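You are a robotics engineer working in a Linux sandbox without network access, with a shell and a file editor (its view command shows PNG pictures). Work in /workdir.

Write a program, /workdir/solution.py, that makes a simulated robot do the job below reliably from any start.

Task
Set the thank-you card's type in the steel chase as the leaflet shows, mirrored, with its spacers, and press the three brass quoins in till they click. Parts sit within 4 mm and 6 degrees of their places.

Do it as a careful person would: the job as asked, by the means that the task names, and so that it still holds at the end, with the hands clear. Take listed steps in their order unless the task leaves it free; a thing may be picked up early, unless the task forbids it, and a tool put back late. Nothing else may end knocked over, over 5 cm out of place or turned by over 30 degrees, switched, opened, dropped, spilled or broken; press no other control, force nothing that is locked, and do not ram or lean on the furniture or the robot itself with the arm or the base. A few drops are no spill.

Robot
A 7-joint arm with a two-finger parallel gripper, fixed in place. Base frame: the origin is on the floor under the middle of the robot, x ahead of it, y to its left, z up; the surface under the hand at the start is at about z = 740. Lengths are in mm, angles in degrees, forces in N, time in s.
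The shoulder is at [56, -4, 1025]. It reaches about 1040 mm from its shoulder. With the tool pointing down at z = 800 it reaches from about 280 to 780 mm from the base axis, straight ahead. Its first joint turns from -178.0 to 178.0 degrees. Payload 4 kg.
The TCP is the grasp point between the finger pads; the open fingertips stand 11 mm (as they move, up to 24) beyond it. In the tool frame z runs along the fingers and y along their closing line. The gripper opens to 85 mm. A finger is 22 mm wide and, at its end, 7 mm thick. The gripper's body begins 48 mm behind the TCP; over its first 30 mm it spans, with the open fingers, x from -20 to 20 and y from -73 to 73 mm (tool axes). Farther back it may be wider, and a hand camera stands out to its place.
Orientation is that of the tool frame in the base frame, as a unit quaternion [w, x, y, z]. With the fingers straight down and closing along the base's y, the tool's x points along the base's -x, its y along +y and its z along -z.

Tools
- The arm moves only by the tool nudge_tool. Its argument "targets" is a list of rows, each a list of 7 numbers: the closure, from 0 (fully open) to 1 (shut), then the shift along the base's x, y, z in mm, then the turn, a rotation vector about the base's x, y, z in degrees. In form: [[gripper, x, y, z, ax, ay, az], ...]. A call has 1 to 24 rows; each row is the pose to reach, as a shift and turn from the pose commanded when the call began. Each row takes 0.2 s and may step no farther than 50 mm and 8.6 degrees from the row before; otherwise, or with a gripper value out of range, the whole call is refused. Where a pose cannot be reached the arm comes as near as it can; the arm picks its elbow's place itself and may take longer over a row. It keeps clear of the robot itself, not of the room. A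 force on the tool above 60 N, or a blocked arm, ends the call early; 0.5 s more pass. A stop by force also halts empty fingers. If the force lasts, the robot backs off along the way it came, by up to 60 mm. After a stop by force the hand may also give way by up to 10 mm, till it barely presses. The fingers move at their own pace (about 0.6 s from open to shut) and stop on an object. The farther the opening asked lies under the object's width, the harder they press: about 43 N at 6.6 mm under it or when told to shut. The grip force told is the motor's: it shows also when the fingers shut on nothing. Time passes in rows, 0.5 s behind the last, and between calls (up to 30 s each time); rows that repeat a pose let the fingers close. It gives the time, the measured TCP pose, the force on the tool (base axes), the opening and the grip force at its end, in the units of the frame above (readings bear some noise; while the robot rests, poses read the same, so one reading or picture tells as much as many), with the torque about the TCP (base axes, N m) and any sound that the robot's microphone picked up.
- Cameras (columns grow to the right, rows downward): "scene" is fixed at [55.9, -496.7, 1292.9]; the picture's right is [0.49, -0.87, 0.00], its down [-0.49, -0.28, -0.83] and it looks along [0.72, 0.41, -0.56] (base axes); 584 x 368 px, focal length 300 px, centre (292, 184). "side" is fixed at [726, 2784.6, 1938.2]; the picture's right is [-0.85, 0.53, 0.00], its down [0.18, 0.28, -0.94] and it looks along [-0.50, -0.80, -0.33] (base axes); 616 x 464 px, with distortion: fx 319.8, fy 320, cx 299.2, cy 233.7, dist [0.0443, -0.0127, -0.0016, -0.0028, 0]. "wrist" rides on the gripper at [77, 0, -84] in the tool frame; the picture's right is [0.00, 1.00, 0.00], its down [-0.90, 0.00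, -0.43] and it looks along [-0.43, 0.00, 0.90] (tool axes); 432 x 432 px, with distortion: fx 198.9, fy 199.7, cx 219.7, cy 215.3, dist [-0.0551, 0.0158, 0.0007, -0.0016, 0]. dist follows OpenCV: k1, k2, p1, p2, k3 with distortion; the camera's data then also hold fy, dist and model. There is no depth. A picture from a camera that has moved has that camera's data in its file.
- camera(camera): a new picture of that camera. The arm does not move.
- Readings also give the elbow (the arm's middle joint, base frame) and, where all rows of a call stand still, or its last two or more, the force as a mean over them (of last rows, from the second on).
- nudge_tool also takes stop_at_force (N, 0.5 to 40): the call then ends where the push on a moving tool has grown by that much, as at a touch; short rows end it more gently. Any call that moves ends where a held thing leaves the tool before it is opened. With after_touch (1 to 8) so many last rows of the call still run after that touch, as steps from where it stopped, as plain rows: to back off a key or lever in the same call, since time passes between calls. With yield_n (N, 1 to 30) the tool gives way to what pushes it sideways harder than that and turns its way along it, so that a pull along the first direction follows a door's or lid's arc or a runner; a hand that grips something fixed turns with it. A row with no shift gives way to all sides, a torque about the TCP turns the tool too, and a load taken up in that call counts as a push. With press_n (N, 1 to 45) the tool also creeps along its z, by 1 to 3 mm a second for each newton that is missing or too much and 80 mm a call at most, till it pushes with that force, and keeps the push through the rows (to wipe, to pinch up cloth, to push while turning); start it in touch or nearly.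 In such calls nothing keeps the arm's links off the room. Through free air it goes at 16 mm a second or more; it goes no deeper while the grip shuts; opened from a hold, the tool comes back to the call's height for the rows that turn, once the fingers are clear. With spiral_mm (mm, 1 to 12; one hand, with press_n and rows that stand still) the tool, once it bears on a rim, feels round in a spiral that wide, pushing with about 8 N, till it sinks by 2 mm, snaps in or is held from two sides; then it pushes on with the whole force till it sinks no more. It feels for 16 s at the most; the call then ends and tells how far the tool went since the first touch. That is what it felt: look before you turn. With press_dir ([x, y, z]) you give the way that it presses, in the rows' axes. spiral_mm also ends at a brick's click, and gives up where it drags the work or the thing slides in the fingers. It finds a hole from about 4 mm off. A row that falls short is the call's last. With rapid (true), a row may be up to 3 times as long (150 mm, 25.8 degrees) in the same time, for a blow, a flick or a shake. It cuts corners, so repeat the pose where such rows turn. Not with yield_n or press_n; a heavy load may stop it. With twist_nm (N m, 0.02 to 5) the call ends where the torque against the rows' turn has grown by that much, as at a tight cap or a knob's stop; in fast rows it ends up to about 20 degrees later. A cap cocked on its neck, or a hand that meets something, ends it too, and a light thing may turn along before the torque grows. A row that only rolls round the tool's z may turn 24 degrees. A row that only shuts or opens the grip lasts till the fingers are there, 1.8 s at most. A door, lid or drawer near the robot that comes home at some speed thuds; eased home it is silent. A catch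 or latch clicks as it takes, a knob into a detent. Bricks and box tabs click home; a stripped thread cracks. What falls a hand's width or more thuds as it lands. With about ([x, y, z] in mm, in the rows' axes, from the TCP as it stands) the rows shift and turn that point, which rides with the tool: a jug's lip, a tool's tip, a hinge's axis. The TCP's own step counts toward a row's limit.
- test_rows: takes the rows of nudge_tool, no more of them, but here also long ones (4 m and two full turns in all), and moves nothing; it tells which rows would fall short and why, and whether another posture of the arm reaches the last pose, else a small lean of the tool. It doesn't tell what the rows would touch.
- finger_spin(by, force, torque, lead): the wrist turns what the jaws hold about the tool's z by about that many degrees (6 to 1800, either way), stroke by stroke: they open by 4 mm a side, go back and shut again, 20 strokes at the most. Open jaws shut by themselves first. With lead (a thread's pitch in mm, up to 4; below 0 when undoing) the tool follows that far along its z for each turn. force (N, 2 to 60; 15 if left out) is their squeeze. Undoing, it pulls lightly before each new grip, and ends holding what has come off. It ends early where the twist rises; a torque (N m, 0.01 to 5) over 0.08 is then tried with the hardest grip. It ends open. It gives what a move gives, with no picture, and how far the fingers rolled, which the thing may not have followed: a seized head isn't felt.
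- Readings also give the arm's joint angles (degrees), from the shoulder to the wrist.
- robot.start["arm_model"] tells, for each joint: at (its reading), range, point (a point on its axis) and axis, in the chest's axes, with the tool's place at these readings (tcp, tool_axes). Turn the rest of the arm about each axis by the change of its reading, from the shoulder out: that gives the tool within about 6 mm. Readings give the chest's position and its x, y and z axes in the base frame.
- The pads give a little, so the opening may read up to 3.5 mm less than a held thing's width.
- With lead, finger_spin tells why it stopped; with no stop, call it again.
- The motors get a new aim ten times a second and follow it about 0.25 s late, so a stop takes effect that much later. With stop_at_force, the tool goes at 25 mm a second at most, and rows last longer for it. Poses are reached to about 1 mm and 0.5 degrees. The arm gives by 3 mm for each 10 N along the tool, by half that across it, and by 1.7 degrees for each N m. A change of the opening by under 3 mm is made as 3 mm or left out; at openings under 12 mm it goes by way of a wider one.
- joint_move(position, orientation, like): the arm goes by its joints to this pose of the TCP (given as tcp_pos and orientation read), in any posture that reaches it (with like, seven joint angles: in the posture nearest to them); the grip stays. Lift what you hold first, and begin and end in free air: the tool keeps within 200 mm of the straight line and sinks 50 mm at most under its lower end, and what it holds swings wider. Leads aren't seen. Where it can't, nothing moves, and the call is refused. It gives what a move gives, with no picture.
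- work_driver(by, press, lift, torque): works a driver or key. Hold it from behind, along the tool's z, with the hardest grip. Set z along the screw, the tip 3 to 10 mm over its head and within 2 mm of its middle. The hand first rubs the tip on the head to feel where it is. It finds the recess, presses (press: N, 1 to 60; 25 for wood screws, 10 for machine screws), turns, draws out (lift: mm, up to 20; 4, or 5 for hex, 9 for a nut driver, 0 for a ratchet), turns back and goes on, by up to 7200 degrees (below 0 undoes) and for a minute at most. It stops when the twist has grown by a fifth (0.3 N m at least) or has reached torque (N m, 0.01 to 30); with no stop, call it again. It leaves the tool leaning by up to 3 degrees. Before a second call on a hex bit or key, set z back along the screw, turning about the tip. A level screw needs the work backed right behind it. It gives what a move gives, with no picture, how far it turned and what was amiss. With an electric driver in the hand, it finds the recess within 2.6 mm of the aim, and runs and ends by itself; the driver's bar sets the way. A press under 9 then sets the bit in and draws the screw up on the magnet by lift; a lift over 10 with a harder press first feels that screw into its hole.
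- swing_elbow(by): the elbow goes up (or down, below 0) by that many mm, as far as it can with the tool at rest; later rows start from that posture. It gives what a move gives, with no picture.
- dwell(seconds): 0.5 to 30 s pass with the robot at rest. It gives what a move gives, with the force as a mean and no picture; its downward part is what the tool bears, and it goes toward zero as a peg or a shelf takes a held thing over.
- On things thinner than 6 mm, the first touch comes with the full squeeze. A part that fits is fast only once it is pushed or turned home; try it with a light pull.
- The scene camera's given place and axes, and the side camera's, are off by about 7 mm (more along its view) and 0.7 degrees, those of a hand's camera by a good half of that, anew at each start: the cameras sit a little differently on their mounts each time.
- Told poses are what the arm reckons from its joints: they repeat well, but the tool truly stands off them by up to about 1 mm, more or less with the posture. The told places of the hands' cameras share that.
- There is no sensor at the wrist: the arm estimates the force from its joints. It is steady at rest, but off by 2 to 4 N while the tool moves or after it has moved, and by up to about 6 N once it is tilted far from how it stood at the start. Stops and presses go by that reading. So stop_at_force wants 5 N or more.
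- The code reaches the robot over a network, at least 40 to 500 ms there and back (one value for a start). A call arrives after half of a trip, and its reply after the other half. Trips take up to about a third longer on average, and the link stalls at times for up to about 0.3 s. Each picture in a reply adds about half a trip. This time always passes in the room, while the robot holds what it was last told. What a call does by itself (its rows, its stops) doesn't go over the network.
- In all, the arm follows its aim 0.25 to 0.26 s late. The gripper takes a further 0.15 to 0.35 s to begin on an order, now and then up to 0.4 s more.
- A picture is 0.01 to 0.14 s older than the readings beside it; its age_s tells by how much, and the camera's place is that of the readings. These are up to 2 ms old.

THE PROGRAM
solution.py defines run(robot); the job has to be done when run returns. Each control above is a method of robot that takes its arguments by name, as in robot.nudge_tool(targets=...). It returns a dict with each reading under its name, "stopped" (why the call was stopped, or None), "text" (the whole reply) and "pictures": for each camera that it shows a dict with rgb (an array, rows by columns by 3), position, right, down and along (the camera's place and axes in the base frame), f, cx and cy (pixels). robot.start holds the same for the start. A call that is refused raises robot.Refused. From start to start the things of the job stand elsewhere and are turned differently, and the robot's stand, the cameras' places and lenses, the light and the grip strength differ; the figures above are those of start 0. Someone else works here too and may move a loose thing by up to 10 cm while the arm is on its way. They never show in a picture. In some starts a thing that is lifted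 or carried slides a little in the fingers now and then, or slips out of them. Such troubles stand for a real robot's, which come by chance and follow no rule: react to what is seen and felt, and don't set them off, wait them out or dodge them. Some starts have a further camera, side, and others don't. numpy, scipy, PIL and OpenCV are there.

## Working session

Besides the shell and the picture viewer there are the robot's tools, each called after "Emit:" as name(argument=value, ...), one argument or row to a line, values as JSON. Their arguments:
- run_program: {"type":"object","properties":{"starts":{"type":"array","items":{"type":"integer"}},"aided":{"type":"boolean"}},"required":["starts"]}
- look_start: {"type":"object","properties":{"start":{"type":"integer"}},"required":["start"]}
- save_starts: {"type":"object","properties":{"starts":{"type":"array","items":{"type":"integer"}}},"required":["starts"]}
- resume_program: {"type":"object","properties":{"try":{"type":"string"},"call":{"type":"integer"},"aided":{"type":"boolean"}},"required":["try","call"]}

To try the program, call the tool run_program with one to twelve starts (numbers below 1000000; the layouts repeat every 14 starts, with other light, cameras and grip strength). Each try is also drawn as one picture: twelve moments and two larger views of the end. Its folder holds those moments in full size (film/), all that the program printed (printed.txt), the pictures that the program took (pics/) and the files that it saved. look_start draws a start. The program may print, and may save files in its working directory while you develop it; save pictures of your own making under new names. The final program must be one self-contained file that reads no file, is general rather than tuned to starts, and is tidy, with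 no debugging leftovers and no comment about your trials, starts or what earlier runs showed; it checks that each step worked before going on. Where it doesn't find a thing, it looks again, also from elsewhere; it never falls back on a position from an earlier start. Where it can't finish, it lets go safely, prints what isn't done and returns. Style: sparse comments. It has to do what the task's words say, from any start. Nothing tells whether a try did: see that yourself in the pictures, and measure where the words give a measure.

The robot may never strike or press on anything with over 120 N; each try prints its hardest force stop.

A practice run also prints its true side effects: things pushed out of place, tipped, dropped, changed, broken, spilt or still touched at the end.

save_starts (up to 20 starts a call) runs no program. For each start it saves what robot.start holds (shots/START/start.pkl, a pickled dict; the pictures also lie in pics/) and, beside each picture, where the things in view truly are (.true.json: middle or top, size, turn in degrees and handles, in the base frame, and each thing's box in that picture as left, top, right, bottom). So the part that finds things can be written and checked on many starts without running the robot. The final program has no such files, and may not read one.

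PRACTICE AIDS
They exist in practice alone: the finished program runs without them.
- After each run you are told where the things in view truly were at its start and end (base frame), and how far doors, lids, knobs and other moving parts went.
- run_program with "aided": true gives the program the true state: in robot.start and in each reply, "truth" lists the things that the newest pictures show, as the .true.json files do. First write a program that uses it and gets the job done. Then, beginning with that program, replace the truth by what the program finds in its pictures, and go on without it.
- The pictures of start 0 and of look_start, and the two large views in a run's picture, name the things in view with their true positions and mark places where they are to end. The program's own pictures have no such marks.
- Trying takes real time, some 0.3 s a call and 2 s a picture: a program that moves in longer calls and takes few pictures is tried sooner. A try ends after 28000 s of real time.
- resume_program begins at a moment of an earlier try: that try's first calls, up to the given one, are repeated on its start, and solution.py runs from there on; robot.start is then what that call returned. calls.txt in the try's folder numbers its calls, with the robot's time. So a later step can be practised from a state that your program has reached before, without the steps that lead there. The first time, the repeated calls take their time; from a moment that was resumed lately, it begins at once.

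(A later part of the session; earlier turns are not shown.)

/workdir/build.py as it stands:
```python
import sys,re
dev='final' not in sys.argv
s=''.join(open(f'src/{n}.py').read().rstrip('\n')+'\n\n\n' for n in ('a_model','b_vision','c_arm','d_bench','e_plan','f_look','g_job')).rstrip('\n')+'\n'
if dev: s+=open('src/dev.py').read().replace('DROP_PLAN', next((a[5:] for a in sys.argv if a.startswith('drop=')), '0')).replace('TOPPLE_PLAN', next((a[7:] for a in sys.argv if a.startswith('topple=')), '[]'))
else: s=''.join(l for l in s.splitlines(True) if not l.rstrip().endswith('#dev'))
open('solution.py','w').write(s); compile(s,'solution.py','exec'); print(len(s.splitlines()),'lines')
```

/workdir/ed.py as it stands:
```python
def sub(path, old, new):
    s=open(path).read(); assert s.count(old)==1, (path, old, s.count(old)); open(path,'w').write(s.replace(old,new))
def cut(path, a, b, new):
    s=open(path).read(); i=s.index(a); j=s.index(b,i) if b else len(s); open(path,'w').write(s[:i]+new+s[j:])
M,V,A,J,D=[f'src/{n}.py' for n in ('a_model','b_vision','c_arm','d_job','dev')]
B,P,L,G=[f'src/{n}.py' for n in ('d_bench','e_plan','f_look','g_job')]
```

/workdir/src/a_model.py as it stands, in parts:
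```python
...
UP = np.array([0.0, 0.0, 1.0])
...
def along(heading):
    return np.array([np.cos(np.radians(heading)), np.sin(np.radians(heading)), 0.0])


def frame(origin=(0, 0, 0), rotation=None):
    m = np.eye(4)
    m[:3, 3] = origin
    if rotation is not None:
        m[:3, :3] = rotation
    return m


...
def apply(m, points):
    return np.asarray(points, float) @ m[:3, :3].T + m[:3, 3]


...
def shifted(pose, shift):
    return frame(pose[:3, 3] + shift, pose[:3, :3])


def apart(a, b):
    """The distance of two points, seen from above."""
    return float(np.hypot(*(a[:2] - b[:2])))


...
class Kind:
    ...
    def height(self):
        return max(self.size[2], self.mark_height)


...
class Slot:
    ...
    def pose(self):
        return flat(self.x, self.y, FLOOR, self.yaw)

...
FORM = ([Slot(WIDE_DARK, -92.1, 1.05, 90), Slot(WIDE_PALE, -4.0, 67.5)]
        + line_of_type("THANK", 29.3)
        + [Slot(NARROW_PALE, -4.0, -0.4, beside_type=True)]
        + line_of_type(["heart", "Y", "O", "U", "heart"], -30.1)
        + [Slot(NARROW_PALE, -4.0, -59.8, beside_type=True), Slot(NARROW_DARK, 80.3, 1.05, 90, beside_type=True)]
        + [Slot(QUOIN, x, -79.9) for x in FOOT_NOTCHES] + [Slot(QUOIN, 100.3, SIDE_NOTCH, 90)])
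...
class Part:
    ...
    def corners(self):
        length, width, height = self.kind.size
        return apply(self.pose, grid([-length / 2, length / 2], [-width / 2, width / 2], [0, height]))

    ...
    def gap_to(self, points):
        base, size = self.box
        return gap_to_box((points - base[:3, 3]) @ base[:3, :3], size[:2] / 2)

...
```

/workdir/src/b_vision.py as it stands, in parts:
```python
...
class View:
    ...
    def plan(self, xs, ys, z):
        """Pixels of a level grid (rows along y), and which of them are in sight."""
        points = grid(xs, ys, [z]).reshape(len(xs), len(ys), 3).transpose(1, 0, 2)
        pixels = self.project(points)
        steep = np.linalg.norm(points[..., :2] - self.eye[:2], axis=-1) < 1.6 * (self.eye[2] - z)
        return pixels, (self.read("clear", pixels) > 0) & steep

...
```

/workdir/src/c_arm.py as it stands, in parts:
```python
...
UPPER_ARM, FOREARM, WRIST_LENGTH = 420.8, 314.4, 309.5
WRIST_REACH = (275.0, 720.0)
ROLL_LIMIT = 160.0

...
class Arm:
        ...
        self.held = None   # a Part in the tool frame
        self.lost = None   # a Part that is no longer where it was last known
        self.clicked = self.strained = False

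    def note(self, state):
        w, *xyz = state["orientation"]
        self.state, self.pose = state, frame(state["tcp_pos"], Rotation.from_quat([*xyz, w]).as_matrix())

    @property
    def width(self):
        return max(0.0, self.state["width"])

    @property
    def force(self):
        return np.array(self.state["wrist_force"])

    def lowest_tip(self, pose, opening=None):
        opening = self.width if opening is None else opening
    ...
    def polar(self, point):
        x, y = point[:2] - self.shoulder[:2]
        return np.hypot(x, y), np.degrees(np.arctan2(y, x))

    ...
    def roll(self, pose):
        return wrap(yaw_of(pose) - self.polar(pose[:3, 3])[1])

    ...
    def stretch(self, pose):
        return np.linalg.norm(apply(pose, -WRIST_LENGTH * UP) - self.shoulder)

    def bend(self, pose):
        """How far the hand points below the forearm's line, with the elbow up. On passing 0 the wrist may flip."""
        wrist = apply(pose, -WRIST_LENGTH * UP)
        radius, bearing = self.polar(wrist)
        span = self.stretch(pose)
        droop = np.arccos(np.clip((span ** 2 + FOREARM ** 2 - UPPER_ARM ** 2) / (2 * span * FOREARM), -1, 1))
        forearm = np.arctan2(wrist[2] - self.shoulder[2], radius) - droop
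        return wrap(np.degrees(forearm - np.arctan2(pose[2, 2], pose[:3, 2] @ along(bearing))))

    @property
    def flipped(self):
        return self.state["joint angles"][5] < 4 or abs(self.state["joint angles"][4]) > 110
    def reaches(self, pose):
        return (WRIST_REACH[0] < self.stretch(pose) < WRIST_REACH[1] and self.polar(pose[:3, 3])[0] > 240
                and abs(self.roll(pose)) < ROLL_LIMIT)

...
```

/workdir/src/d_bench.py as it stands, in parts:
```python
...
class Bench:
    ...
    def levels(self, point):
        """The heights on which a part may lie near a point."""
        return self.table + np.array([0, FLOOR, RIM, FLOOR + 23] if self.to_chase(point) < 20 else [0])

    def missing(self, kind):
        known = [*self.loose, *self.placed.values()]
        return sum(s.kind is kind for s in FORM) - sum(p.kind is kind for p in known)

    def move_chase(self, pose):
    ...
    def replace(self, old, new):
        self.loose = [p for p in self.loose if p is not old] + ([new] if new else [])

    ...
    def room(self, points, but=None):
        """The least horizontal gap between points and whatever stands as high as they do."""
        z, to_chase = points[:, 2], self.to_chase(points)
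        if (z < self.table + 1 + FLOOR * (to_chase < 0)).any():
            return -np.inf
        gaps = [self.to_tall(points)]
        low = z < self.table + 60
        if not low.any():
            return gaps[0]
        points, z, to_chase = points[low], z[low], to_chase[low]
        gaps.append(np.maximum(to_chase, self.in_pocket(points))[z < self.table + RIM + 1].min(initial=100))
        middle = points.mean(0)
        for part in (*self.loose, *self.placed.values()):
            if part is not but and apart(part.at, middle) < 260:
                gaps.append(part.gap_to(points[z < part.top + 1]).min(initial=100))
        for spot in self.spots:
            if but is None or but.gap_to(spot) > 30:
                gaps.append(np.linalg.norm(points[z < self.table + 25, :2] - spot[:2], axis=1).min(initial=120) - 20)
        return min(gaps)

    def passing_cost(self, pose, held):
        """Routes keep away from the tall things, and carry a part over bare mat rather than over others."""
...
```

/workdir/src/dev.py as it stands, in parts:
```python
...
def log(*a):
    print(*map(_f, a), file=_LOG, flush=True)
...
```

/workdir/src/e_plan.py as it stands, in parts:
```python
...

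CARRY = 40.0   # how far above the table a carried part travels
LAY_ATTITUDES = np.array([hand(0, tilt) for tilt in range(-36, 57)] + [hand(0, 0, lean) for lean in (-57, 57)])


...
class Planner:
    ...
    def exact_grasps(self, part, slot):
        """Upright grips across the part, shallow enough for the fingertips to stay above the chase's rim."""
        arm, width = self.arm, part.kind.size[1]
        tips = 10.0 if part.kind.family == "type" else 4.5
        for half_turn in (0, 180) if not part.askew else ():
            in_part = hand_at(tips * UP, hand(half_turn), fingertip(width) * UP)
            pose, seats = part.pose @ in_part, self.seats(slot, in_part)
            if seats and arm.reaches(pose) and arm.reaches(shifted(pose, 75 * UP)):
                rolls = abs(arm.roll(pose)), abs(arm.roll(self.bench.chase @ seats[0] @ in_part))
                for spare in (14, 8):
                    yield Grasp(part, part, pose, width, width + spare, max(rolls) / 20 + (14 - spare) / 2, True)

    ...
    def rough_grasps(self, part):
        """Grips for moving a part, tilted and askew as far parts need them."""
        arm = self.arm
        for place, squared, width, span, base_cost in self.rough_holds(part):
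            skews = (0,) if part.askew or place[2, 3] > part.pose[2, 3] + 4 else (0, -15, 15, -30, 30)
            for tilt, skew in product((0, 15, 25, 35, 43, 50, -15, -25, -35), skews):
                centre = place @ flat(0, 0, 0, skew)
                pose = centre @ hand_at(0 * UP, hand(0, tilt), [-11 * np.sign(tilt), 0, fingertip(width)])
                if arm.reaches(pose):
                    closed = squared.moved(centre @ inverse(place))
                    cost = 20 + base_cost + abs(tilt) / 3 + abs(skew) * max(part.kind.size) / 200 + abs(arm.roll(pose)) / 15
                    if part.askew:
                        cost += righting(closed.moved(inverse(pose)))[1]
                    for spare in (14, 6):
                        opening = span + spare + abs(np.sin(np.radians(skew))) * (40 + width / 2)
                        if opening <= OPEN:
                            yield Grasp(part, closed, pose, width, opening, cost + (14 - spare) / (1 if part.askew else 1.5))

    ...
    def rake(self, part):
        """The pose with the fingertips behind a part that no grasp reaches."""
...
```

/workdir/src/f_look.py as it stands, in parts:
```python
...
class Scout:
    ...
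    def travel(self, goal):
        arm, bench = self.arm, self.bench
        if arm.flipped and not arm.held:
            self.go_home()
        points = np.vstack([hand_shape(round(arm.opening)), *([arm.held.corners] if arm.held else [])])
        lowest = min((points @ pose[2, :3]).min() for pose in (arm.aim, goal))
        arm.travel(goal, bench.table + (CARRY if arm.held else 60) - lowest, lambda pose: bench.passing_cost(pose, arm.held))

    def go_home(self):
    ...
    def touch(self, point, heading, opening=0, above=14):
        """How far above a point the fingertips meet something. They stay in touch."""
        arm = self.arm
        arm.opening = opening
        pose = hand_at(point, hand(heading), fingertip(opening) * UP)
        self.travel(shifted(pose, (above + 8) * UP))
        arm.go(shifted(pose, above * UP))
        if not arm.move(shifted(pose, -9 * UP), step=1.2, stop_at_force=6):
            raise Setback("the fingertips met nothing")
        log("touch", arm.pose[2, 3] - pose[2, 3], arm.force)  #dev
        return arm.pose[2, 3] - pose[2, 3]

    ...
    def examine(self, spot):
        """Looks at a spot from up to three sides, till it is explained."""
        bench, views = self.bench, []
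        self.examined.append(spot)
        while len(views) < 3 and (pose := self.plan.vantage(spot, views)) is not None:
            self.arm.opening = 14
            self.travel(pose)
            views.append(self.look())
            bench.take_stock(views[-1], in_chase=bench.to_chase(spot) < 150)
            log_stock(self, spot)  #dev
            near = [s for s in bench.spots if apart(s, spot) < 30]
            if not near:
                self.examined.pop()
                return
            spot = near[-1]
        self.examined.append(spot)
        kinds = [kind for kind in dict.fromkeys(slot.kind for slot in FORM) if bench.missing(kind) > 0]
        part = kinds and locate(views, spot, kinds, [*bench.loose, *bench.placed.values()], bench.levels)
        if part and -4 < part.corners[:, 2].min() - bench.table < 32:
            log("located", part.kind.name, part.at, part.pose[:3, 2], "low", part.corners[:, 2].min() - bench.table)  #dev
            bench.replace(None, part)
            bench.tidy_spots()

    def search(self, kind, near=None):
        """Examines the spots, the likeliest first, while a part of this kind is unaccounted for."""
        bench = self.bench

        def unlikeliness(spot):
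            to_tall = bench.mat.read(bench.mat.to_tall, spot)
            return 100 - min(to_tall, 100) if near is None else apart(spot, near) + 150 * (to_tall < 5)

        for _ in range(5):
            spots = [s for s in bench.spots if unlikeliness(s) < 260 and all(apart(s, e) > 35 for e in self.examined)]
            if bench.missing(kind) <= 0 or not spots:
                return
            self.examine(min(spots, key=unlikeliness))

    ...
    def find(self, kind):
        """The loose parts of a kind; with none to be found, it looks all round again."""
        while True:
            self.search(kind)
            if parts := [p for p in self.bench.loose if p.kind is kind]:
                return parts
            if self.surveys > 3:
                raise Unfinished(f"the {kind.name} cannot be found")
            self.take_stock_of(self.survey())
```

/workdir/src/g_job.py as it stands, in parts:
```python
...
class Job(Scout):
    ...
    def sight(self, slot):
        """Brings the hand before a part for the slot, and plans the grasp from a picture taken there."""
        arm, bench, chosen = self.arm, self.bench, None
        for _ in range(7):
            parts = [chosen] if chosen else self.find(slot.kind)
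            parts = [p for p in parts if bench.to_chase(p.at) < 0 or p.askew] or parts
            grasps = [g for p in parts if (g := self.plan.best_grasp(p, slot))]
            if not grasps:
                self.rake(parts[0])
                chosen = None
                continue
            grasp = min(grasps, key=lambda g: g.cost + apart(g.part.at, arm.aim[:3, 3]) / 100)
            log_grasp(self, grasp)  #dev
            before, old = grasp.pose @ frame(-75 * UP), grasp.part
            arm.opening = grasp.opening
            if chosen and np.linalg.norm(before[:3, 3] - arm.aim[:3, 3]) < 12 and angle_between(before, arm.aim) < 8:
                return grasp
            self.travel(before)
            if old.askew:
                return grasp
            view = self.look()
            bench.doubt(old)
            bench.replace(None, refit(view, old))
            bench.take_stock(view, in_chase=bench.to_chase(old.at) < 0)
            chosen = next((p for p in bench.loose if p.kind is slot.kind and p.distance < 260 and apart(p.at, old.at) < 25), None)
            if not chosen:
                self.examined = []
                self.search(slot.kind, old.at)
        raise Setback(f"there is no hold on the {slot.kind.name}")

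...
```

```bash
cd /workdir && sed -n '/^class Mat/,$p' src/b_vision.py
```

```text
class Match:
    view: View
    points: np.ndarray
    pixels: np.ndarray
    normals: np.ndarray
    offsets: np.ndarray
    seen: np.ndarray
    found: np.ndarray

    def errors(self, pose, mount=None):
        k = self.found
        return ((self.view.project(apply(pose, self.points[k]), mount) - self.pixels[k]) * self.normals[k]).sum(1)

    def hits(self, tolerance=1.2):
        return self.found & (np.abs(self.offsets) < tolerance)


def edge_points(a, b, normal, step):
    """Rows of point, tangent and the direction in which the channel falls."""
    length = np.linalg.norm(b - a)
    tangent = (b - a) / length
    margin = min(2.0, length / 2)
    spots = np.linspace(margin, length - margin, max(1, int(round((length - 2 * margin) / step)) + 1))
    return np.hstack([a + spots[:, None] * tangent, np.tile([*tangent, *normal], (len(spots), 1))])


def polygon_edges(outline, z, step, outward=True):
    corners = np.array([(x, y, z) for x, y in outline], float)
    sign = np.sign(cv2.contourArea(np.float32(corners[:, :2]), True)) * (1 if outward else -1)
    return np.vstack([edge_points(a, b, sign * np.cross(b - a, UP) / np.linalg.norm(b - a), step)
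                      for a, b in zip(corners, np.roll(corners, -1, 0)) if np.linalg.norm(b - a) > 2.5])


@lru_cache(None)
def face_edges(kind):
    length, width, height = kind.size
    corners = np.array([(x, y, height) for x, y in rectangle(length, width)])
    return np.vstack([edge_points(a, b, np.cross(b - a, UP) / np.linalg.norm(b - a), 2 + np.linalg.norm(b - a) / 50)
                      for a, b in zip(corners, np.roll(corners, -1, 0))])


@lru_cache(None)
def mark_edges(kind):
    return np.vstack([polygon_edges(m, kind.mark_height, 2.5, i > 0) for i, m in enumerate(kind.marks)])


def mark_channel(kind):
    return "green" if kind.name == "heart" else kind.stuff


def fit(match_all, pose_of, start, reaches, prior):
    """Alternates between finding edges and moving the model onto them."""
    values = np.array(start, float)
    for reach in reaches:
        matches = match_all(pose_of(values), reach)
        for _ in range(3):
            def errors(v):
                pose = pose_of(v)
                return np.concatenate([m.errors(pose) for m in matches])
            e = errors(values)
            if len(e) < 8:
                return values
            slope = np.stack([(errors(values + d) - e) / 0.05 for d in 0.05 * np.eye(len(values))], 1)
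            weighted = slope.T / (1 + (3 * e / reach) ** 2)
            values -= np.linalg.solve(weighted @ slope + np.diag(prior), weighted @ e + prior * (values - start))
    return values


def side_shows(view, pose, edges, height):
    """Whether the wall under each edge of a top face is in sight."""
    to_eye = apply(inverse(pose), view.eye) - edges[:, :3]
    return height * (to_eye * edges[:, 6:]).sum(1) * view.picture["f"] / (to_eye ** 2).sum(1) > 1


def match_face(view, kind, pose, reach):
    edges = face_edges(kind)
    shaded = side_shows(view, pose, edges, kind.size[2]) & (kind.stuff == "dark wood")
    plain = "dark wood" if kind.stuff == "dark wood" else "pale wood"
    return [view.match(edges[k], pose, name, reach) for k, name in ((~shaded, plain), (shaded, "light")) if k.any()]


def match_part(view, kind, pose, reach, outline=True):
    matches = match_face(view, kind, pose, reach) if outline or kind.family != "type" else []
    if kind.marks:
        edges = mark_edges(kind).copy()
        if kind.family == "type":
            # A glyph's flank is as dark as its face, so towards the camera it ends at its foot.
            edges[((apply(inverse(pose), view.eye) - edges[:, :3]) * edges[:, 6:]).sum(1) < 0, 2] = kind.size[2]
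        matches.append(view.match(edges, pose, mark_channel(kind), reach))
    return matches


def fit_flat(view, kind, pose, reaches=(3, 2, 1.5), outline=True):
    def pose_of(v):
        return pose @ flat(v[0], v[1], 0, v[2])
    return pose_of(fit(lambda p, reach: match_part(view, kind, p, reach, outline), pose_of, np.zeros(3), reaches,
                       np.full(3, 0.02)))


def draw(polygons, half, step, yaw=0.0):
    """Polygons as a soft mask on a square grid round the origin (rows along y)."""
    n = 2 * int(half / step) + 1
    image = np.zeros((4 * n, 4 * n), np.float32)
    for i, polygon in enumerate(polygons):
        corners = np.array(polygon) @ turn("z", yaw)[:2, :2].T * 4 / step + 2 * n - 0.5
        cv2.fillPoly(image, [np.int32(corners.round())], float(i == 0))
    return cv2.resize(image, (n, n), interpolation=cv2.INTER_AREA)


def mark_likeness(view, kind, pose):
    length, width, height = kind.size
    points = grid(np.arange(1 - length / 2, length / 2 - 0.5), np.arange(1 - width / 2, width / 2 - 0.5), [height])
    to_eye = apply(inverse(pose), view.eye) - points
    on_mark = np.float32(points + to_eye / to_eye[:, 2:] * (kind.mark_height - height) + 40)
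    mark = cv2.GaussianBlur(draw(kind.marks, 40, 1.0), (0, 0), 0.4 + 0.8 * view.pixel_size(pose[:3, 3]))
    wanted = cv2.remap(mark, on_mark[:, :1], on_mark[:, 1:2], cv2.INTER_LINEAR).ravel()
    pixels = view.project(apply(pose, points))
    seen = view.read("clear", pixels) > 0
    if seen.mean() < 0.3:
        return 0.0
    values = view.read("yellow" if kind is QUOIN else mark_channel(kind), pixels)[seen]
    if values.std() < 0.008 or wanted[seen].std() < 0.05:
        return 0.0
    return -float(np.corrcoef(values, wanted[seen])[0, 1])


def wood_share(view, kind, pose, any_wood=False):
    """How much of a spacer's face has its colour. In shadow, pale wood comes close to dark."""
    length, width, height = kind.size
    points = grid(np.linspace(4 - length / 2, length / 2 - 4, 30), np.linspace(4 - width / 2, width / 2 - 4, 4), [height])
    pixels = view.project(apply(pose, points))
    pixels = pixels[view.read("clear", pixels) > 0]
    if len(pixels) < 20:
        return 0.0
    yellow = np.median(view.read("yellow", pixels))
    fits = np.interp(yellow, [0, 0.018], [0, 1]) if kind.stuff == "pale wood" else np.interp(yellow, [0.018, 0.035], [1, 0])
    return float(max(fits, any_wood) * (view.read("warm", pixels) > 0.07).mean())


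def outline_support(view, kind, pose):
    """The share of the face's outline that is in sight, and how much of that shows as an edge; the ends count extra."""
    matches = match_face(view, kind, pose, 2)
    tolerance = max(1.0, 0.9 / view.pixel_size(pose[:3, 3]))
    hits, seen, x = (np.concatenate(c) for c in zip(*[(m.hits(tolerance), m.seen, m.points[:, 0]) for m in matches]))
    support = hits.sum() / max(1, seen.sum())
    if kind.family == "spacer":
        ends = [seen & (side * x > kind.size[0] / 2 - 0.1) for side in (-1, 1)]
        ends = [hits[end].mean() for end in ends if end.sum() > 2]
        support = 0.65 * support + 0.35 * (np.mean(ends) if ends else 0)
    return seen.mean(), support


def judge(view, kind, pose):
    """From 0 to 1: how well the picture bears out this part lying free at this pose."""
    seen, support = outline_support(view, kind, pose)
    if seen < 0.7:
        return 0.0
    if kind.marks:
        return mark_likeness(view, kind, pose) * min(1.0, 0.4 + 0.75 * support)
    return wood_share(view, kind, pose) * support


def refit(view, part, reaches=(7, 4, 2, 1.5)):
    """A known part as this view shows it, or None if it is not about where it was. Glare may hide its colour."""
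    kind = part.kind
    poses = [fit_flat(view, kind, part.pose @ flat(0, 0, 0, a), reaches) for a in range(0, kind.period, 180)]
    likeness, pose = max(((mark_likeness(view, kind, p) if kind.family == "type" else 1, p) for p in poses),
                         key=lambda trial: trial[0])
    seen, support = outline_support(view, kind, pose)
    log("   refit", kind.name, apply(inverse(part.pose), pose[:3, 3])[:2], yaw_of(inverse(part.pose) @ pose), seen, support, likeness)  #dev
    return Part(kind, pose, 1.0) if seen > 0.5 and support > 0.7 and likeness > 0.55 else None


def edge_support(view, kind, pose, direction):
    """How much of the face's edge towards a direction shows as an edge."""
    matches = match_face(view, kind, pose, 2)
    hits, seen, points = (np.concatenate(c) for c in zip(*[(m.hits(), m.seen, m.points) for m in matches]))
    reach = points @ np.round(direction @ pose[:3, :3])
    edge = seen & (reach > reach.max() - 0.1)
    return hits[edge].mean() if edge.sum() > 2 else 0.0


def amid_mat(view, part):
    length, width, _ = part.kind.size
    ring = polygon_edges(rectangle(length + 16, width + 16), 0, 5)[:, :3]
    pixels = np.array([view.project(apply(part.pose, ring + z * UP)) for z in (0, part.kind.height)])
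    seen = (view.read("clear", pixels) > 0).all(0)
    return seen.any() and is_mat(view, pixels).any(0)[seen].mean() > 0.55


@lru_cache(4096)
def template(kind, yaw, step, lean):
    """The part's face from above and the area to compare; lean is how far its raised mark appears shifted."""
    length, width = kind.size[:2]
    half = np.hypot(length + 9, width + 9) / 2
    face = draw([rectangle(length, width)], half, step, yaw)
    if kind.marks:
        shift = turn("z", -yaw)[:2, :2] @ lean
        face *= 1 - draw([np.array(m) + shift for m in kind.marks], half, step, yaw)
    return cv2.GaussianBlur(face, (0, 0), 0.7), np.uint8(draw([rectangle(length + 9, width + 9)], half, step, yaw) > 0.5)


def guess(view, kind, centre, span, yaws, base):
    """The best correlation with the part within span of centre, and the pose there."""
    step, top = 1.5 if kind.marks else 2.0, base + kind.size[2]
    lean = tuple(np.round((centre - view.eye[:2]) * (kind.height - kind.size[2]) / (view.eye[2] - top) * (kind is QUOIN)))
    n = len(template(kind, 0, step, lean)[0]) // 2
    xs, ys = (c + step * np.arange(-n - int(s / step), n + int(s / step) + 1) for c, s in zip(centre, span))
    pixels, seen = view.plan(xs, ys, top)
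    image = view.read(mark_channel(kind), pixels)
    image[~seen] = image.mean()
    best = (-np.inf, flat(*centre, base, 0))
    for yaw in yaws:
        face, area = template(kind, int(yaw) % kind.period, step, lean)
        answer = np.nan_to_num(cv2.matchTemplate(image, face, cv2.TM_CCOEFF_NORMED, mask=area), posinf=0, neginf=0)
        _, value, _, (i, j) = cv2.minMaxLoc(answer)
        if value > best[0]:
            best = (value, flat(xs[i + n], ys[j + n], base, yaw))
    return best


def sighted(view, kind, pose):
    pose = fit_flat(view, kind, pose)
    return Part(kind, pose, judge(view, kind, pose), np.linalg.norm(view.eye - pose[:3, 3]))


def identify(view, spots, base):
    """The part that best explains a blob, given as the x and y of its cells."""
    _, sides, angle = cv2.minAreaRect(np.float32(spots))
    long, short = max(sides), min(sides)
    angle += 90 * (sides[1] > sides[0])
    middle, span = (spots.min(0) + spots.max(0)) / 2, np.ptp(spots, axis=0) / 2
    trials = []
    if long > 90:
        yaws = 2 * round(angle / 2) + np.arange(-4, 5, 2) if short < 48 else np.arange(0, 180, 4)
        trials += [(k, guess(view, k, middle, span, yaws, base)[1]) for k in SPACERS]
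    if long <= 90 or short > 30 or long > 185:
        small = [(k, *guess(view, k, middle, np.maximum(span - 8, 10), range(0, k.period, 10), base))
                 for k in (*TYPE.values(), QUOIN)]
        trials += [(k, pose) for k, _, pose in sorted(small, key=lambda s: -s[1])[:3]]
    return max((sighted(view, kind, pose) for kind, pose in trials), key=lambda p: p.score)


def find_parts(view, base, allowed, known, on_mat=True):
    """The upright parts that a view shows at one height, and the middles of the blobs that it leaves unexplained."""
    step = 2.0
    reach = 1.6 * (view.eye[2] - base)
    xs, ys = (np.arange(c - reach, c + reach, step) for c in view.eye[:2])
    pixels, seen = view.plan(xs, ys, base + 15)
    cells = np.stack([*np.meshgrid(xs, ys), np.full(seen.shape, base + 15)], -1)
    mask = np.uint8(seen & (view.read("red", pixels) > 0.055 if on_mat else view.read("warm", pixels) > 0.07))
    disc = cv2.getStructuringElement(cv2.MORPH_ELLIPSE, (5, 5))
    mask = cv2.morphologyEx(cv2.morphologyEx(mask, cv2.MORPH_OPEN, np.ones((2, 2), np.uint8)), cv2.MORPH_CLOSE, disc)
    behind = view.eye + (cells - view.eye) * (view.eye[2] - base) / (view.eye[2] - base - 15)
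    mask[mask > 0] = allowed(cells[mask > 0]) & allowed(behind[mask > 0])
    parts, unexplained = [], []
    for _ in range(3):
        mask = cv2.morphologyEx(mask, cv2.MORPH_OPEN, disc)
        count, labels = cv2.connectedComponents(mask)
        for label in range(1, count):
            blob = labels == label
            spots = cells[blob]
            mask[blob] = 0
            if not 400 < len(spots) * step ** 2 < 20000:
                continue
            again = [sighted(view, p.kind, p.pose) for p in known if p.score > 0.85 and p.gap_to(spots.mean(0)) < 0]
            part = again[0] if again and again[0].score > 0.85 else identify(view, spots[:, :2], base)
            if part.score > 0.77 and (not on_mat or amid_mat(view, part)) and all(p.gap_to(part.at) > 3 for p in parts):
                parts.append(part)
                mask[blob] = part.gap_to(spots) > 6
            elif not parts or min(p.gap_to(spots.mean(0)) for p in parts) > 15:
                unexplained.append(spots.mean(0))
    return parts, unexplained


SIGHTINGS = np.array([along(a)[:2] for a in range(0, 360, 10)])


def silhouette(view, spot, known):
    """How far the blob at a spot reaches in each of the SIGHTINGS, and in which of them nothing hides its edge."""
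    blocked = view.cover(known) | (1 - view.clear)
    mask = np.uint8(view.channel["warm"] > 0.07) & (1 - blocked)
    mask = cv2.morphologyEx(mask, cv2.MORPH_OPEN, np.ones((3, 3), np.uint8))
    _, labels = cv2.connectedComponents(cv2.dilate(mask, np.ones((3, 3), np.uint8)))
    near = cv2.circle(np.zeros_like(mask), np.int32(view.project(spot)).tolist(), 28, 1, -1) & mask
    if near.sum() < 80:
        return None
    pixels = np.argwhere((labels == np.bincount(labels[near > 0]).argmax()) & (mask > 0))[:, ::-1]
    reach = pixels @ SIGHTINGS.T
    u, v = pixels[reach.argmax(0)].T
    return view, pixels, reach.max(0), cv2.dilate(blocked, np.ones((7, 7), np.uint8))[v, u] == 0


def mark_contrast(view, kind, pose):
    """How much the glyph or knob stands out from its face, or None where that face is turned away."""
    length, width, height = kind.size
    to_eye = apply(inverse(pose), view.eye) - height * UP
    points = grid(np.arange(2 - length / 2, length / 2 - 1.5), np.arange(2 - width / 2, width / 2 - 1.5), [height])
    if to_eye[2] < 0.25 * np.linalg.norm(to_eye) or view.sees(apply(pose, points)).mean() < 0.8:
        return None
    on_mark = draw(kind.marks, 40, 1.0)[np.int32(points[:, 1] + 40.5), np.int32(points[:, 0] + 40.5)] > 0.9
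    yellow = view.read("yellow", view.project(apply(pose, points)))
    return 1 - yellow[on_mark].mean() / max(0.03, np.percentile(yellow[~on_mark], 75))


def fit_box(shapes, kind, start, level):
    """The misfit and the pose of a box whose corners reach as far as the silhouettes do, which blur rounds off a little."""
    centred = frame(-kind.size[2] / 2 * UP)
    corners = Part(kind, centred).corners

    def pose_of(v):
        z, ax, ay = (0, 0, 0) if level else v[4:]
        return frame(start[:3, 3] + [v[0], v[1], z], Rotation.from_rotvec([ax, ay, v[2]], degrees=True).as_matrix() @ start[:3, :3])

    def errors(v):
        points = apply(pose_of(v), corners)
        beyond = [((view.project(points) @ SIGHTINGS.T).max(0) + v[3] - reach, free) for view, _, reach, free in shapes]
        return np.concatenate([np.where(free, e, np.minimum(e, e / 20)) for e, free in beyond] + [[6 * (v[3] + 0.6)]])

    result = least_squares(errors, np.zeros(4 if level else 7), loss="soft_l1", max_nfev=25)
    return np.abs(result.fun).mean(), pose_of(result.x) @ centred, result.x[3]


def locate(views, spot, kinds, known, levels):
    """A part in any attitude. Lying flat on one of the levels is likelier than leaning on something."""
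    shapes = [shape for view in views if (shape := silhouette(view, spot, known))]
    if len(shapes) < 2:
        return None
    middle = least_squares(lambda p: np.concatenate([v.project(p) - px.mean(0) for v, px, _, _ in shapes]), spot).x
    fits = []
    for kind, attitude, yaw in product(kinds, (np.eye(3), turn("x", 90), turn("y", 90)), range(0, 180, 45)):
        height = np.abs(attitude[2]) @ kind.size
        for level in (*levels(middle), None) if height < 100 else ():
            start = frame(middle if level is None else [*middle[:2], level + height / 2], turn("z", yaw) @ attitude)
            misfit, pose, bloat = fit_box(shapes, kind, start, level is not None)
            fits.append((misfit if level else 0.1 + 1.2 * misfit, kind, pose, level, bloat))
    misfit, kind, pose, *_ = min(fits, key=lambda f: f[0])
    log("   locate", len(shapes), [f"{f[1].name[:6]} {f[0]:.2f} lv{f[3] and round(f[3])} t{Part(f[1], f[2]).tilt:.0f} b{f[4]:.1f};" for f in {(round(f[0], 2), f[3]): f for f in sorted(fits, key=lambda f: f[0])}.values()][:5])  #dev
    if misfit > 2:
        return None
    middle = frame(kind.size[2] / 2 * UP)
    poses = [pose @ middle @ frame(rotation=turn("x", a) @ turn("z", b)) @ inverse(middle) for a in (0, 180) for b in (0, 180)]

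    def credit(pose):
        contrasts = [c for view in views if kind.marks and (c := mark_contrast(view, kind, pose)) is not None]
        log("   contrast", pose[:3, 2], contrasts or "")  #dev
        return max(contrasts, default=0.35) + 0.01 * pose[2, 2]

    return Part(kind, max(poses, key=credit), askew=True)


CHASE_OUTLINE = polygon_edges(rectangle(2 * OUTER[0], 2 * OUTER[1]), RIM, 5)
CHASE_POCKET = polygon_edges(POCKET, RIM, 4, outward=False)


def match_chase(view, pose, reach, filled=()):
    """The outline against the mat, and the pocket's rim where its dark wall shows."""
    eye = apply(inverse(pose), view.eye)
    outline = CHASE_OUTLINE[~side_shows(view, pose, CHASE_OUTLINE, RIM)]
    bare = ((eye - CHASE_POCKET[:, :3]) * CHASE_POCKET[:, 6:]).sum(1) > 0.12 * eye[2]
    for slot in filled:
        bare &= Part(slot.kind, slot.pose).gap_to(CHASE_POCKET[:, :3]) > 8
    matches = [view.match(outline, pose, "red", reach)]
    if bare.any():
        matches.append(view.match(CHASE_POCKET[bare], pose, "light", reach))
    return matches


def share_found(matches):
    return sum(m.hits().sum() for m in matches) / max(30, sum(m.seen.sum() for m in matches))


def fit_chase(view, pose, filled, reaches=(4, 2, 1.5), trust=6.0):
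    def pose_of(v):
        return pose @ flat(v[0], v[1], 0, v[2])
    pose = pose_of(fit(lambda p, reach: match_chase(view, p, reach, filled), pose_of, np.zeros(3), reaches,
                       np.full(3, trust)))
    return pose, share_found(match_chase(view, pose, 2, filled))


def is_mat(view, pixels):
    return (view.read("red", pixels) < 0.028) & (view.read("yellow", pixels) > -0.035)


def search_chase(views, table):
    """The pose, but for a half turn, at which a steel frame lies within mat."""
    step = 4.0
    xs, ys = np.arange(120, 1000, step), np.arange(-800, 800, step)
    votes, count = np.zeros((2, len(ys), len(xs)), np.float32), 0
    for view in views:
        pixels, seen = view.plan(xs, ys, table + RIM)
        red, yellow = view.read("red", pixels), view.read("yellow", pixels)
        votes += seen * np.array([(red > 0.028) & (red < 0.1) & (yellow < -0.02), is_mat(view, pixels)])
        count = count + seen
    steel, mat = np.float32(votes / np.maximum(count, 1))
    best = (-np.inf, None)
    for yaw in range(0, 180, 3):
        outer = draw([rectangle(2 * OUTER[0], 2 * OUTER[1])], 190, step, yaw)
        walls = outer - draw([rectangle(2 * OUTER[0] - 36, 2 * OUTER[1] - 36)], 190, step, yaw)
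        ring = draw([rectangle(2 * OUTER[0] + 36, 2 * OUTER[1] + 36)], 190, step, yaw) - outer
        answer = (cv2.matchTemplate(steel - mat, walls / walls.sum(), cv2.TM_CCORR)
                  + cv2.matchTemplate(mat - steel, ring / ring.sum(), cv2.TM_CCORR))
        _, value, _, (i, j) = cv2.minMaxLoc(answer)
        if value > best[0]:
            best = (value, flat(xs[i + len(ring) // 2], ys[j + len(ring) // 2], table, yaw))
    return best[1] if best[0] > 0.8 else None


def calibrate(views, chase, mount, table=None, reaches=(9, 6, 3, 2, 1.5)):
    """Finds how the camera sits on its mount, and the chase, from views of the empty chase."""
    values = np.array([*chase[:3, 3], yaw_of(chase), *mount])
    expected = np.array([0, 0, chase[2, 3] if table is None else table, 0, 0, 0, 0, 0, 0, 0])
    weights = np.array([0, 0, 0.3 if table is None else 100, 0, 0.3, 0.3, 0.3, 2, 2, 2])
    for reach in (*reaches, None):
        for view in views:
            view.remount(values[4:])
        matches = [m for view in views for m in match_chase(view, flat(*values[:4]), reach or 2)]
        if reach:
            def errors(v):
                return np.concatenate([m.errors(flat(*v[:4]), v[4:]) for m in matches])
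            def weighted(v, w=1 / np.hypot(1, 3 * errors(values) / reach)):
                return np.concatenate([w * errors(v), weights * (v - expected)])
            values = least_squares(weighted, values, x_scale="jac").x
    return flat(*values[:4]), values[4:], share_found(matches)


class Mat:
    """A map of the cutting mat. Whatever wide area at the back never shows as mat counts as something tall."""
    STEP = 4.0
    XS, YS = np.arange(60, 1240, STEP), np.arange(-960, 960, STEP)
    CELLS = grid(XS, YS, [0]).reshape(len(XS), -1, 3).transpose(1, 0, 2)

    def __init__(self, views, table):
        self.table = table
        self.free = np.zeros(self.CELLS.shape[:2], bool)
        for view in views:
            self.add(view)
        _, labels, stats, _ = cv2.connectedComponentsWithStats(np.uint8(self.free))
        self.free = labels == 1 + np.argmax(stats[1:, cv2.CC_STAT_AREA])
        hull = cv2.convexHull(cv2.findNonZero(np.uint8(self.free)))
        self.inside = self.depth(cv2.fillConvexPoly(np.zeros(labels.shape, np.uint8), hull, 1))
        x, y, _, rows = cv2.boundingRect(hull)
        self.back = np.zeros_like(self.free)
        self.back[y:y + rows, x + int(250 / self.STEP):] = True
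        self.to_tall = None

    def add(self, view):
        pixels, seen = view.plan(self.XS, self.YS, self.table)
        self.free |= cv2.morphologyEx(np.uint8(seen & is_mat(view, pixels)), cv2.MORPH_OPEN, np.ones((3, 3), np.uint8)) > 0

    def depth(self, mask):
        return cv2.distanceTransform(np.uint8(mask), cv2.DIST_L2, 5) * self.STEP

    def discount(self, low_things):
        for thing in low_things:
            near = np.abs(self.CELLS - thing.at)[..., :2].max(-1) < max(thing.kind.size)
            self.free[near] |= thing.gap_to(self.CELLS[near]) < 8
        tall = cv2.morphologyEx(np.uint8(~self.free & self.back), cv2.MORPH_OPEN,
                                cv2.getStructuringElement(cv2.MORPH_ELLIPSE, (13, 13)))
        self.to_tall = self.depth(1 - tall) - self.depth(tall)

    def read(self, layer, points):
        i, j = (np.clip(np.int32((points[..., k] - axis[0]) / self.STEP + 0.5), 0, len(axis) - 1)
                for k, axis in enumerate((self.XS, self.YS)))
        return layer[j, i]

    def holds(self, points):
        return (self.read(self.inside, points) > 8) & (self.read(self.to_tall, points) > -35)
```

```bash
cd /workdir && python3 - <<'E'
from ed import *
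cut(A,'    def bend(self, pose):','    @property\n    def flipped','''    def bend(self, pose):
        """The angle between the forearm and the hand with the elbow up, below 0 where the wrist has to flip."""
        wrist, span = apply(pose, -WRIST_LENGTH * UP), self.stretch(pose)
        radius, bearing = self.polar(wrist)
        droop = np.arccos(np.clip((span ** 2 + FOREARM ** 2 - UPPER_ARM ** 2) / (2 * span * FOREARM), -1, 1))
        slope = np.arctan2(wrist[2] - self.shoulder[2], radius) - droop
        out, up = pose[:3, 2] @ along(bearing), pose[2, 2]
        angle = np.arccos(np.clip(out * np.cos(slope) + up * np.sin(slope), -1, 1))
        return np.copysign(np.degrees(angle), out * np.sin(slope) - up * np.cos(slope))

''')
sub(A,'''                and abs(self.roll(pose)) < ROLL_LIMIT)''','''                and abs(self.roll(pose)) < ROLL_LIMIT and abs(self.bend(pose)) < BEND_LIMIT)''')
sub(A,'ROLL_LIMIT = 160.0','ROLL_LIMIT, BEND_LIMIT = 160.0, 108.0')
sub(P,'''                if arm.reaches(pose):
                    closed =''','''                if arm.reaches(pose) and arm.reaches(pose @ frame(-STAND_OFF * UP)):
                    closed =''')
sub(P,'arm.reaches(shifted(pose, 75 * UP))','arm.reaches(shifted(pose, STAND_OFF * UP))')
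sub(P,'CARRY = 40.0   # how far above the table a carried part travels\n','CARRY = 40.0       # how far above the table a carried part travels\nSTAND_OFF = 75.0   # how far before a grasp the hand takes its last look\n')
sub(G,'frame(-75 * UP)','frame(-STAND_OFF * UP)')
sub(L,'''        arm.travel(goal, bench.table + (CARRY if arm.held else 60) - lowest, lambda pose: bench.passing_cost(pose, arm.held))
''','''        clear = max([bench.table + (CARRY if arm.held else 60), *(part.top + 12 for part in bench.loose)])
        arm.travel(goal, clear - lowest, lambda pose: bench.passing_cost(pose, arm.held))
''')
sub(L,'''        if part and -4 < part.corners[:, 2].min() - bench.table < 32:
''','''        if part and -4 < part.corners[:, 2].min() - bench.table < (32 if bench.room(part.corners + 8 * UP) < 5 else 7):
''')
E
sed -n '/    def room/,/return min(gaps)/p' src/d_bench.py | head -5; grep -h "^located" runs/02*/dev.txt
```

```text
    def room(self, points, but=None):
        """The least horizontal gap between points and whatever stands as high as they do."""
        z, to_chase = points[:, 2], self.to_chase(points)
        if (z < self.table + 1 + FLOOR * (to_chase < 0)).any():
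            return -np.inf
located quoin [366.19 -420.49 755.77] [0.95 -0.3 -0.06] low -1.37
located quoin [537.03 -628.01 755.34] [0.64 -0.48 0.6] low -2.41
located quoin [465.55 -541.56 751.34] [-0.98 -0.19 -0] low 0
located T [586.43 412.68 758.73] [-0.82 0.57 -0.06] low 2.61
located T [589.74 412.5 756.59] [-0.03 -0.05 -1] low 3.92
located quoin [441.47 -258.44 757.96] [-0.17 -0.86 0.48] low 2.02
located quoin [440.66 -261.13 755.69] [0.22 0.89 0.4] low 0.85
located T [493.66 337.5 764.54] [-0.3 -0.95 -0.03] low 2.25
located quoin [476.87 -104.65 751.64] [0.49 0.87 -0] low 0
located K [523.66 480.98 758.17] [0.47 -0.88 -0.09] low 1.9
located Y [659.85 -103.16 764.44] [-0.44 -0.9 -0.07] low 2.34
located Y [855.96 190.05 780.8] [-0.98 0.17 -0.14] low 20.16
```

```bash
cd /workdir && python3 - <<'E'
from ed import *
sub(L,'''        if part and -4 < part.corners[:, 2].min() - bench.table < (32 if bench.room(part.corners + 8 * UP) < 5 else 7):
''','''        if part and bench.could_rest(part):
''')
sub(B,'''    def missing(self, kind):
        known = [*self.loose, *self.placed.values()]
        return sum(s.kind is kind for s in FORM) - sum(p.kind is kind for p in known)
''','''    @property
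    def parts(self):
        return [*self.loose, *self.placed.values()]

    def could_rest(self, part):
        """Whether something is there to bear a part at its height."""
        tops = [*self.levels(part.at), *(p.top for p in self.parts if p.gap_to(part.at) < 15)]
        return self.table - 4 < part.corners[:, 2].min() < max(tops) + 7

    def missing(self, kind):
        return sum(s.kind is kind for s in FORM) - sum(p.kind is kind for p in self.parts)
''')
sub(B,'for part in (*self.loose, *self.placed.values()):','for part in self.parts:')
sub(L,'[*bench.loose, *bench.placed.values()], bench.levels','bench.parts, bench.levels')
sub(L,'''            return 100 - min(to_tall, 100) if near is None else apart(spot, near) + 150 * (to_tall < 5)
''','''            if near is not None:
                return apart(spot, near) + 150 * (to_tall < 5)
            return 100 - min(to_tall, 100) + 200 * (to_tall < 15 and self.surveys < 3)
''')
sub(L,'''        """Examines the spots, the likeliest first, while a part of this kind is unaccounted for."""
''','''        """Examines the spots while a part of this kind is unaccounted for. The leaflet's pictures make false ones."""
''')
sub(L,'cannot be found")','cannot be found within reach")')
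sub(G,'''        arm = self.arm
        pose = self.plan.rake(part)
        log("rake"''','''        arm = self.arm
        self.bench.replace(part, None)
        pose = self.plan.rake(part)
        log("rake"''')
E
python3 build.py drop=0.25
```

```text
1991 lines
```

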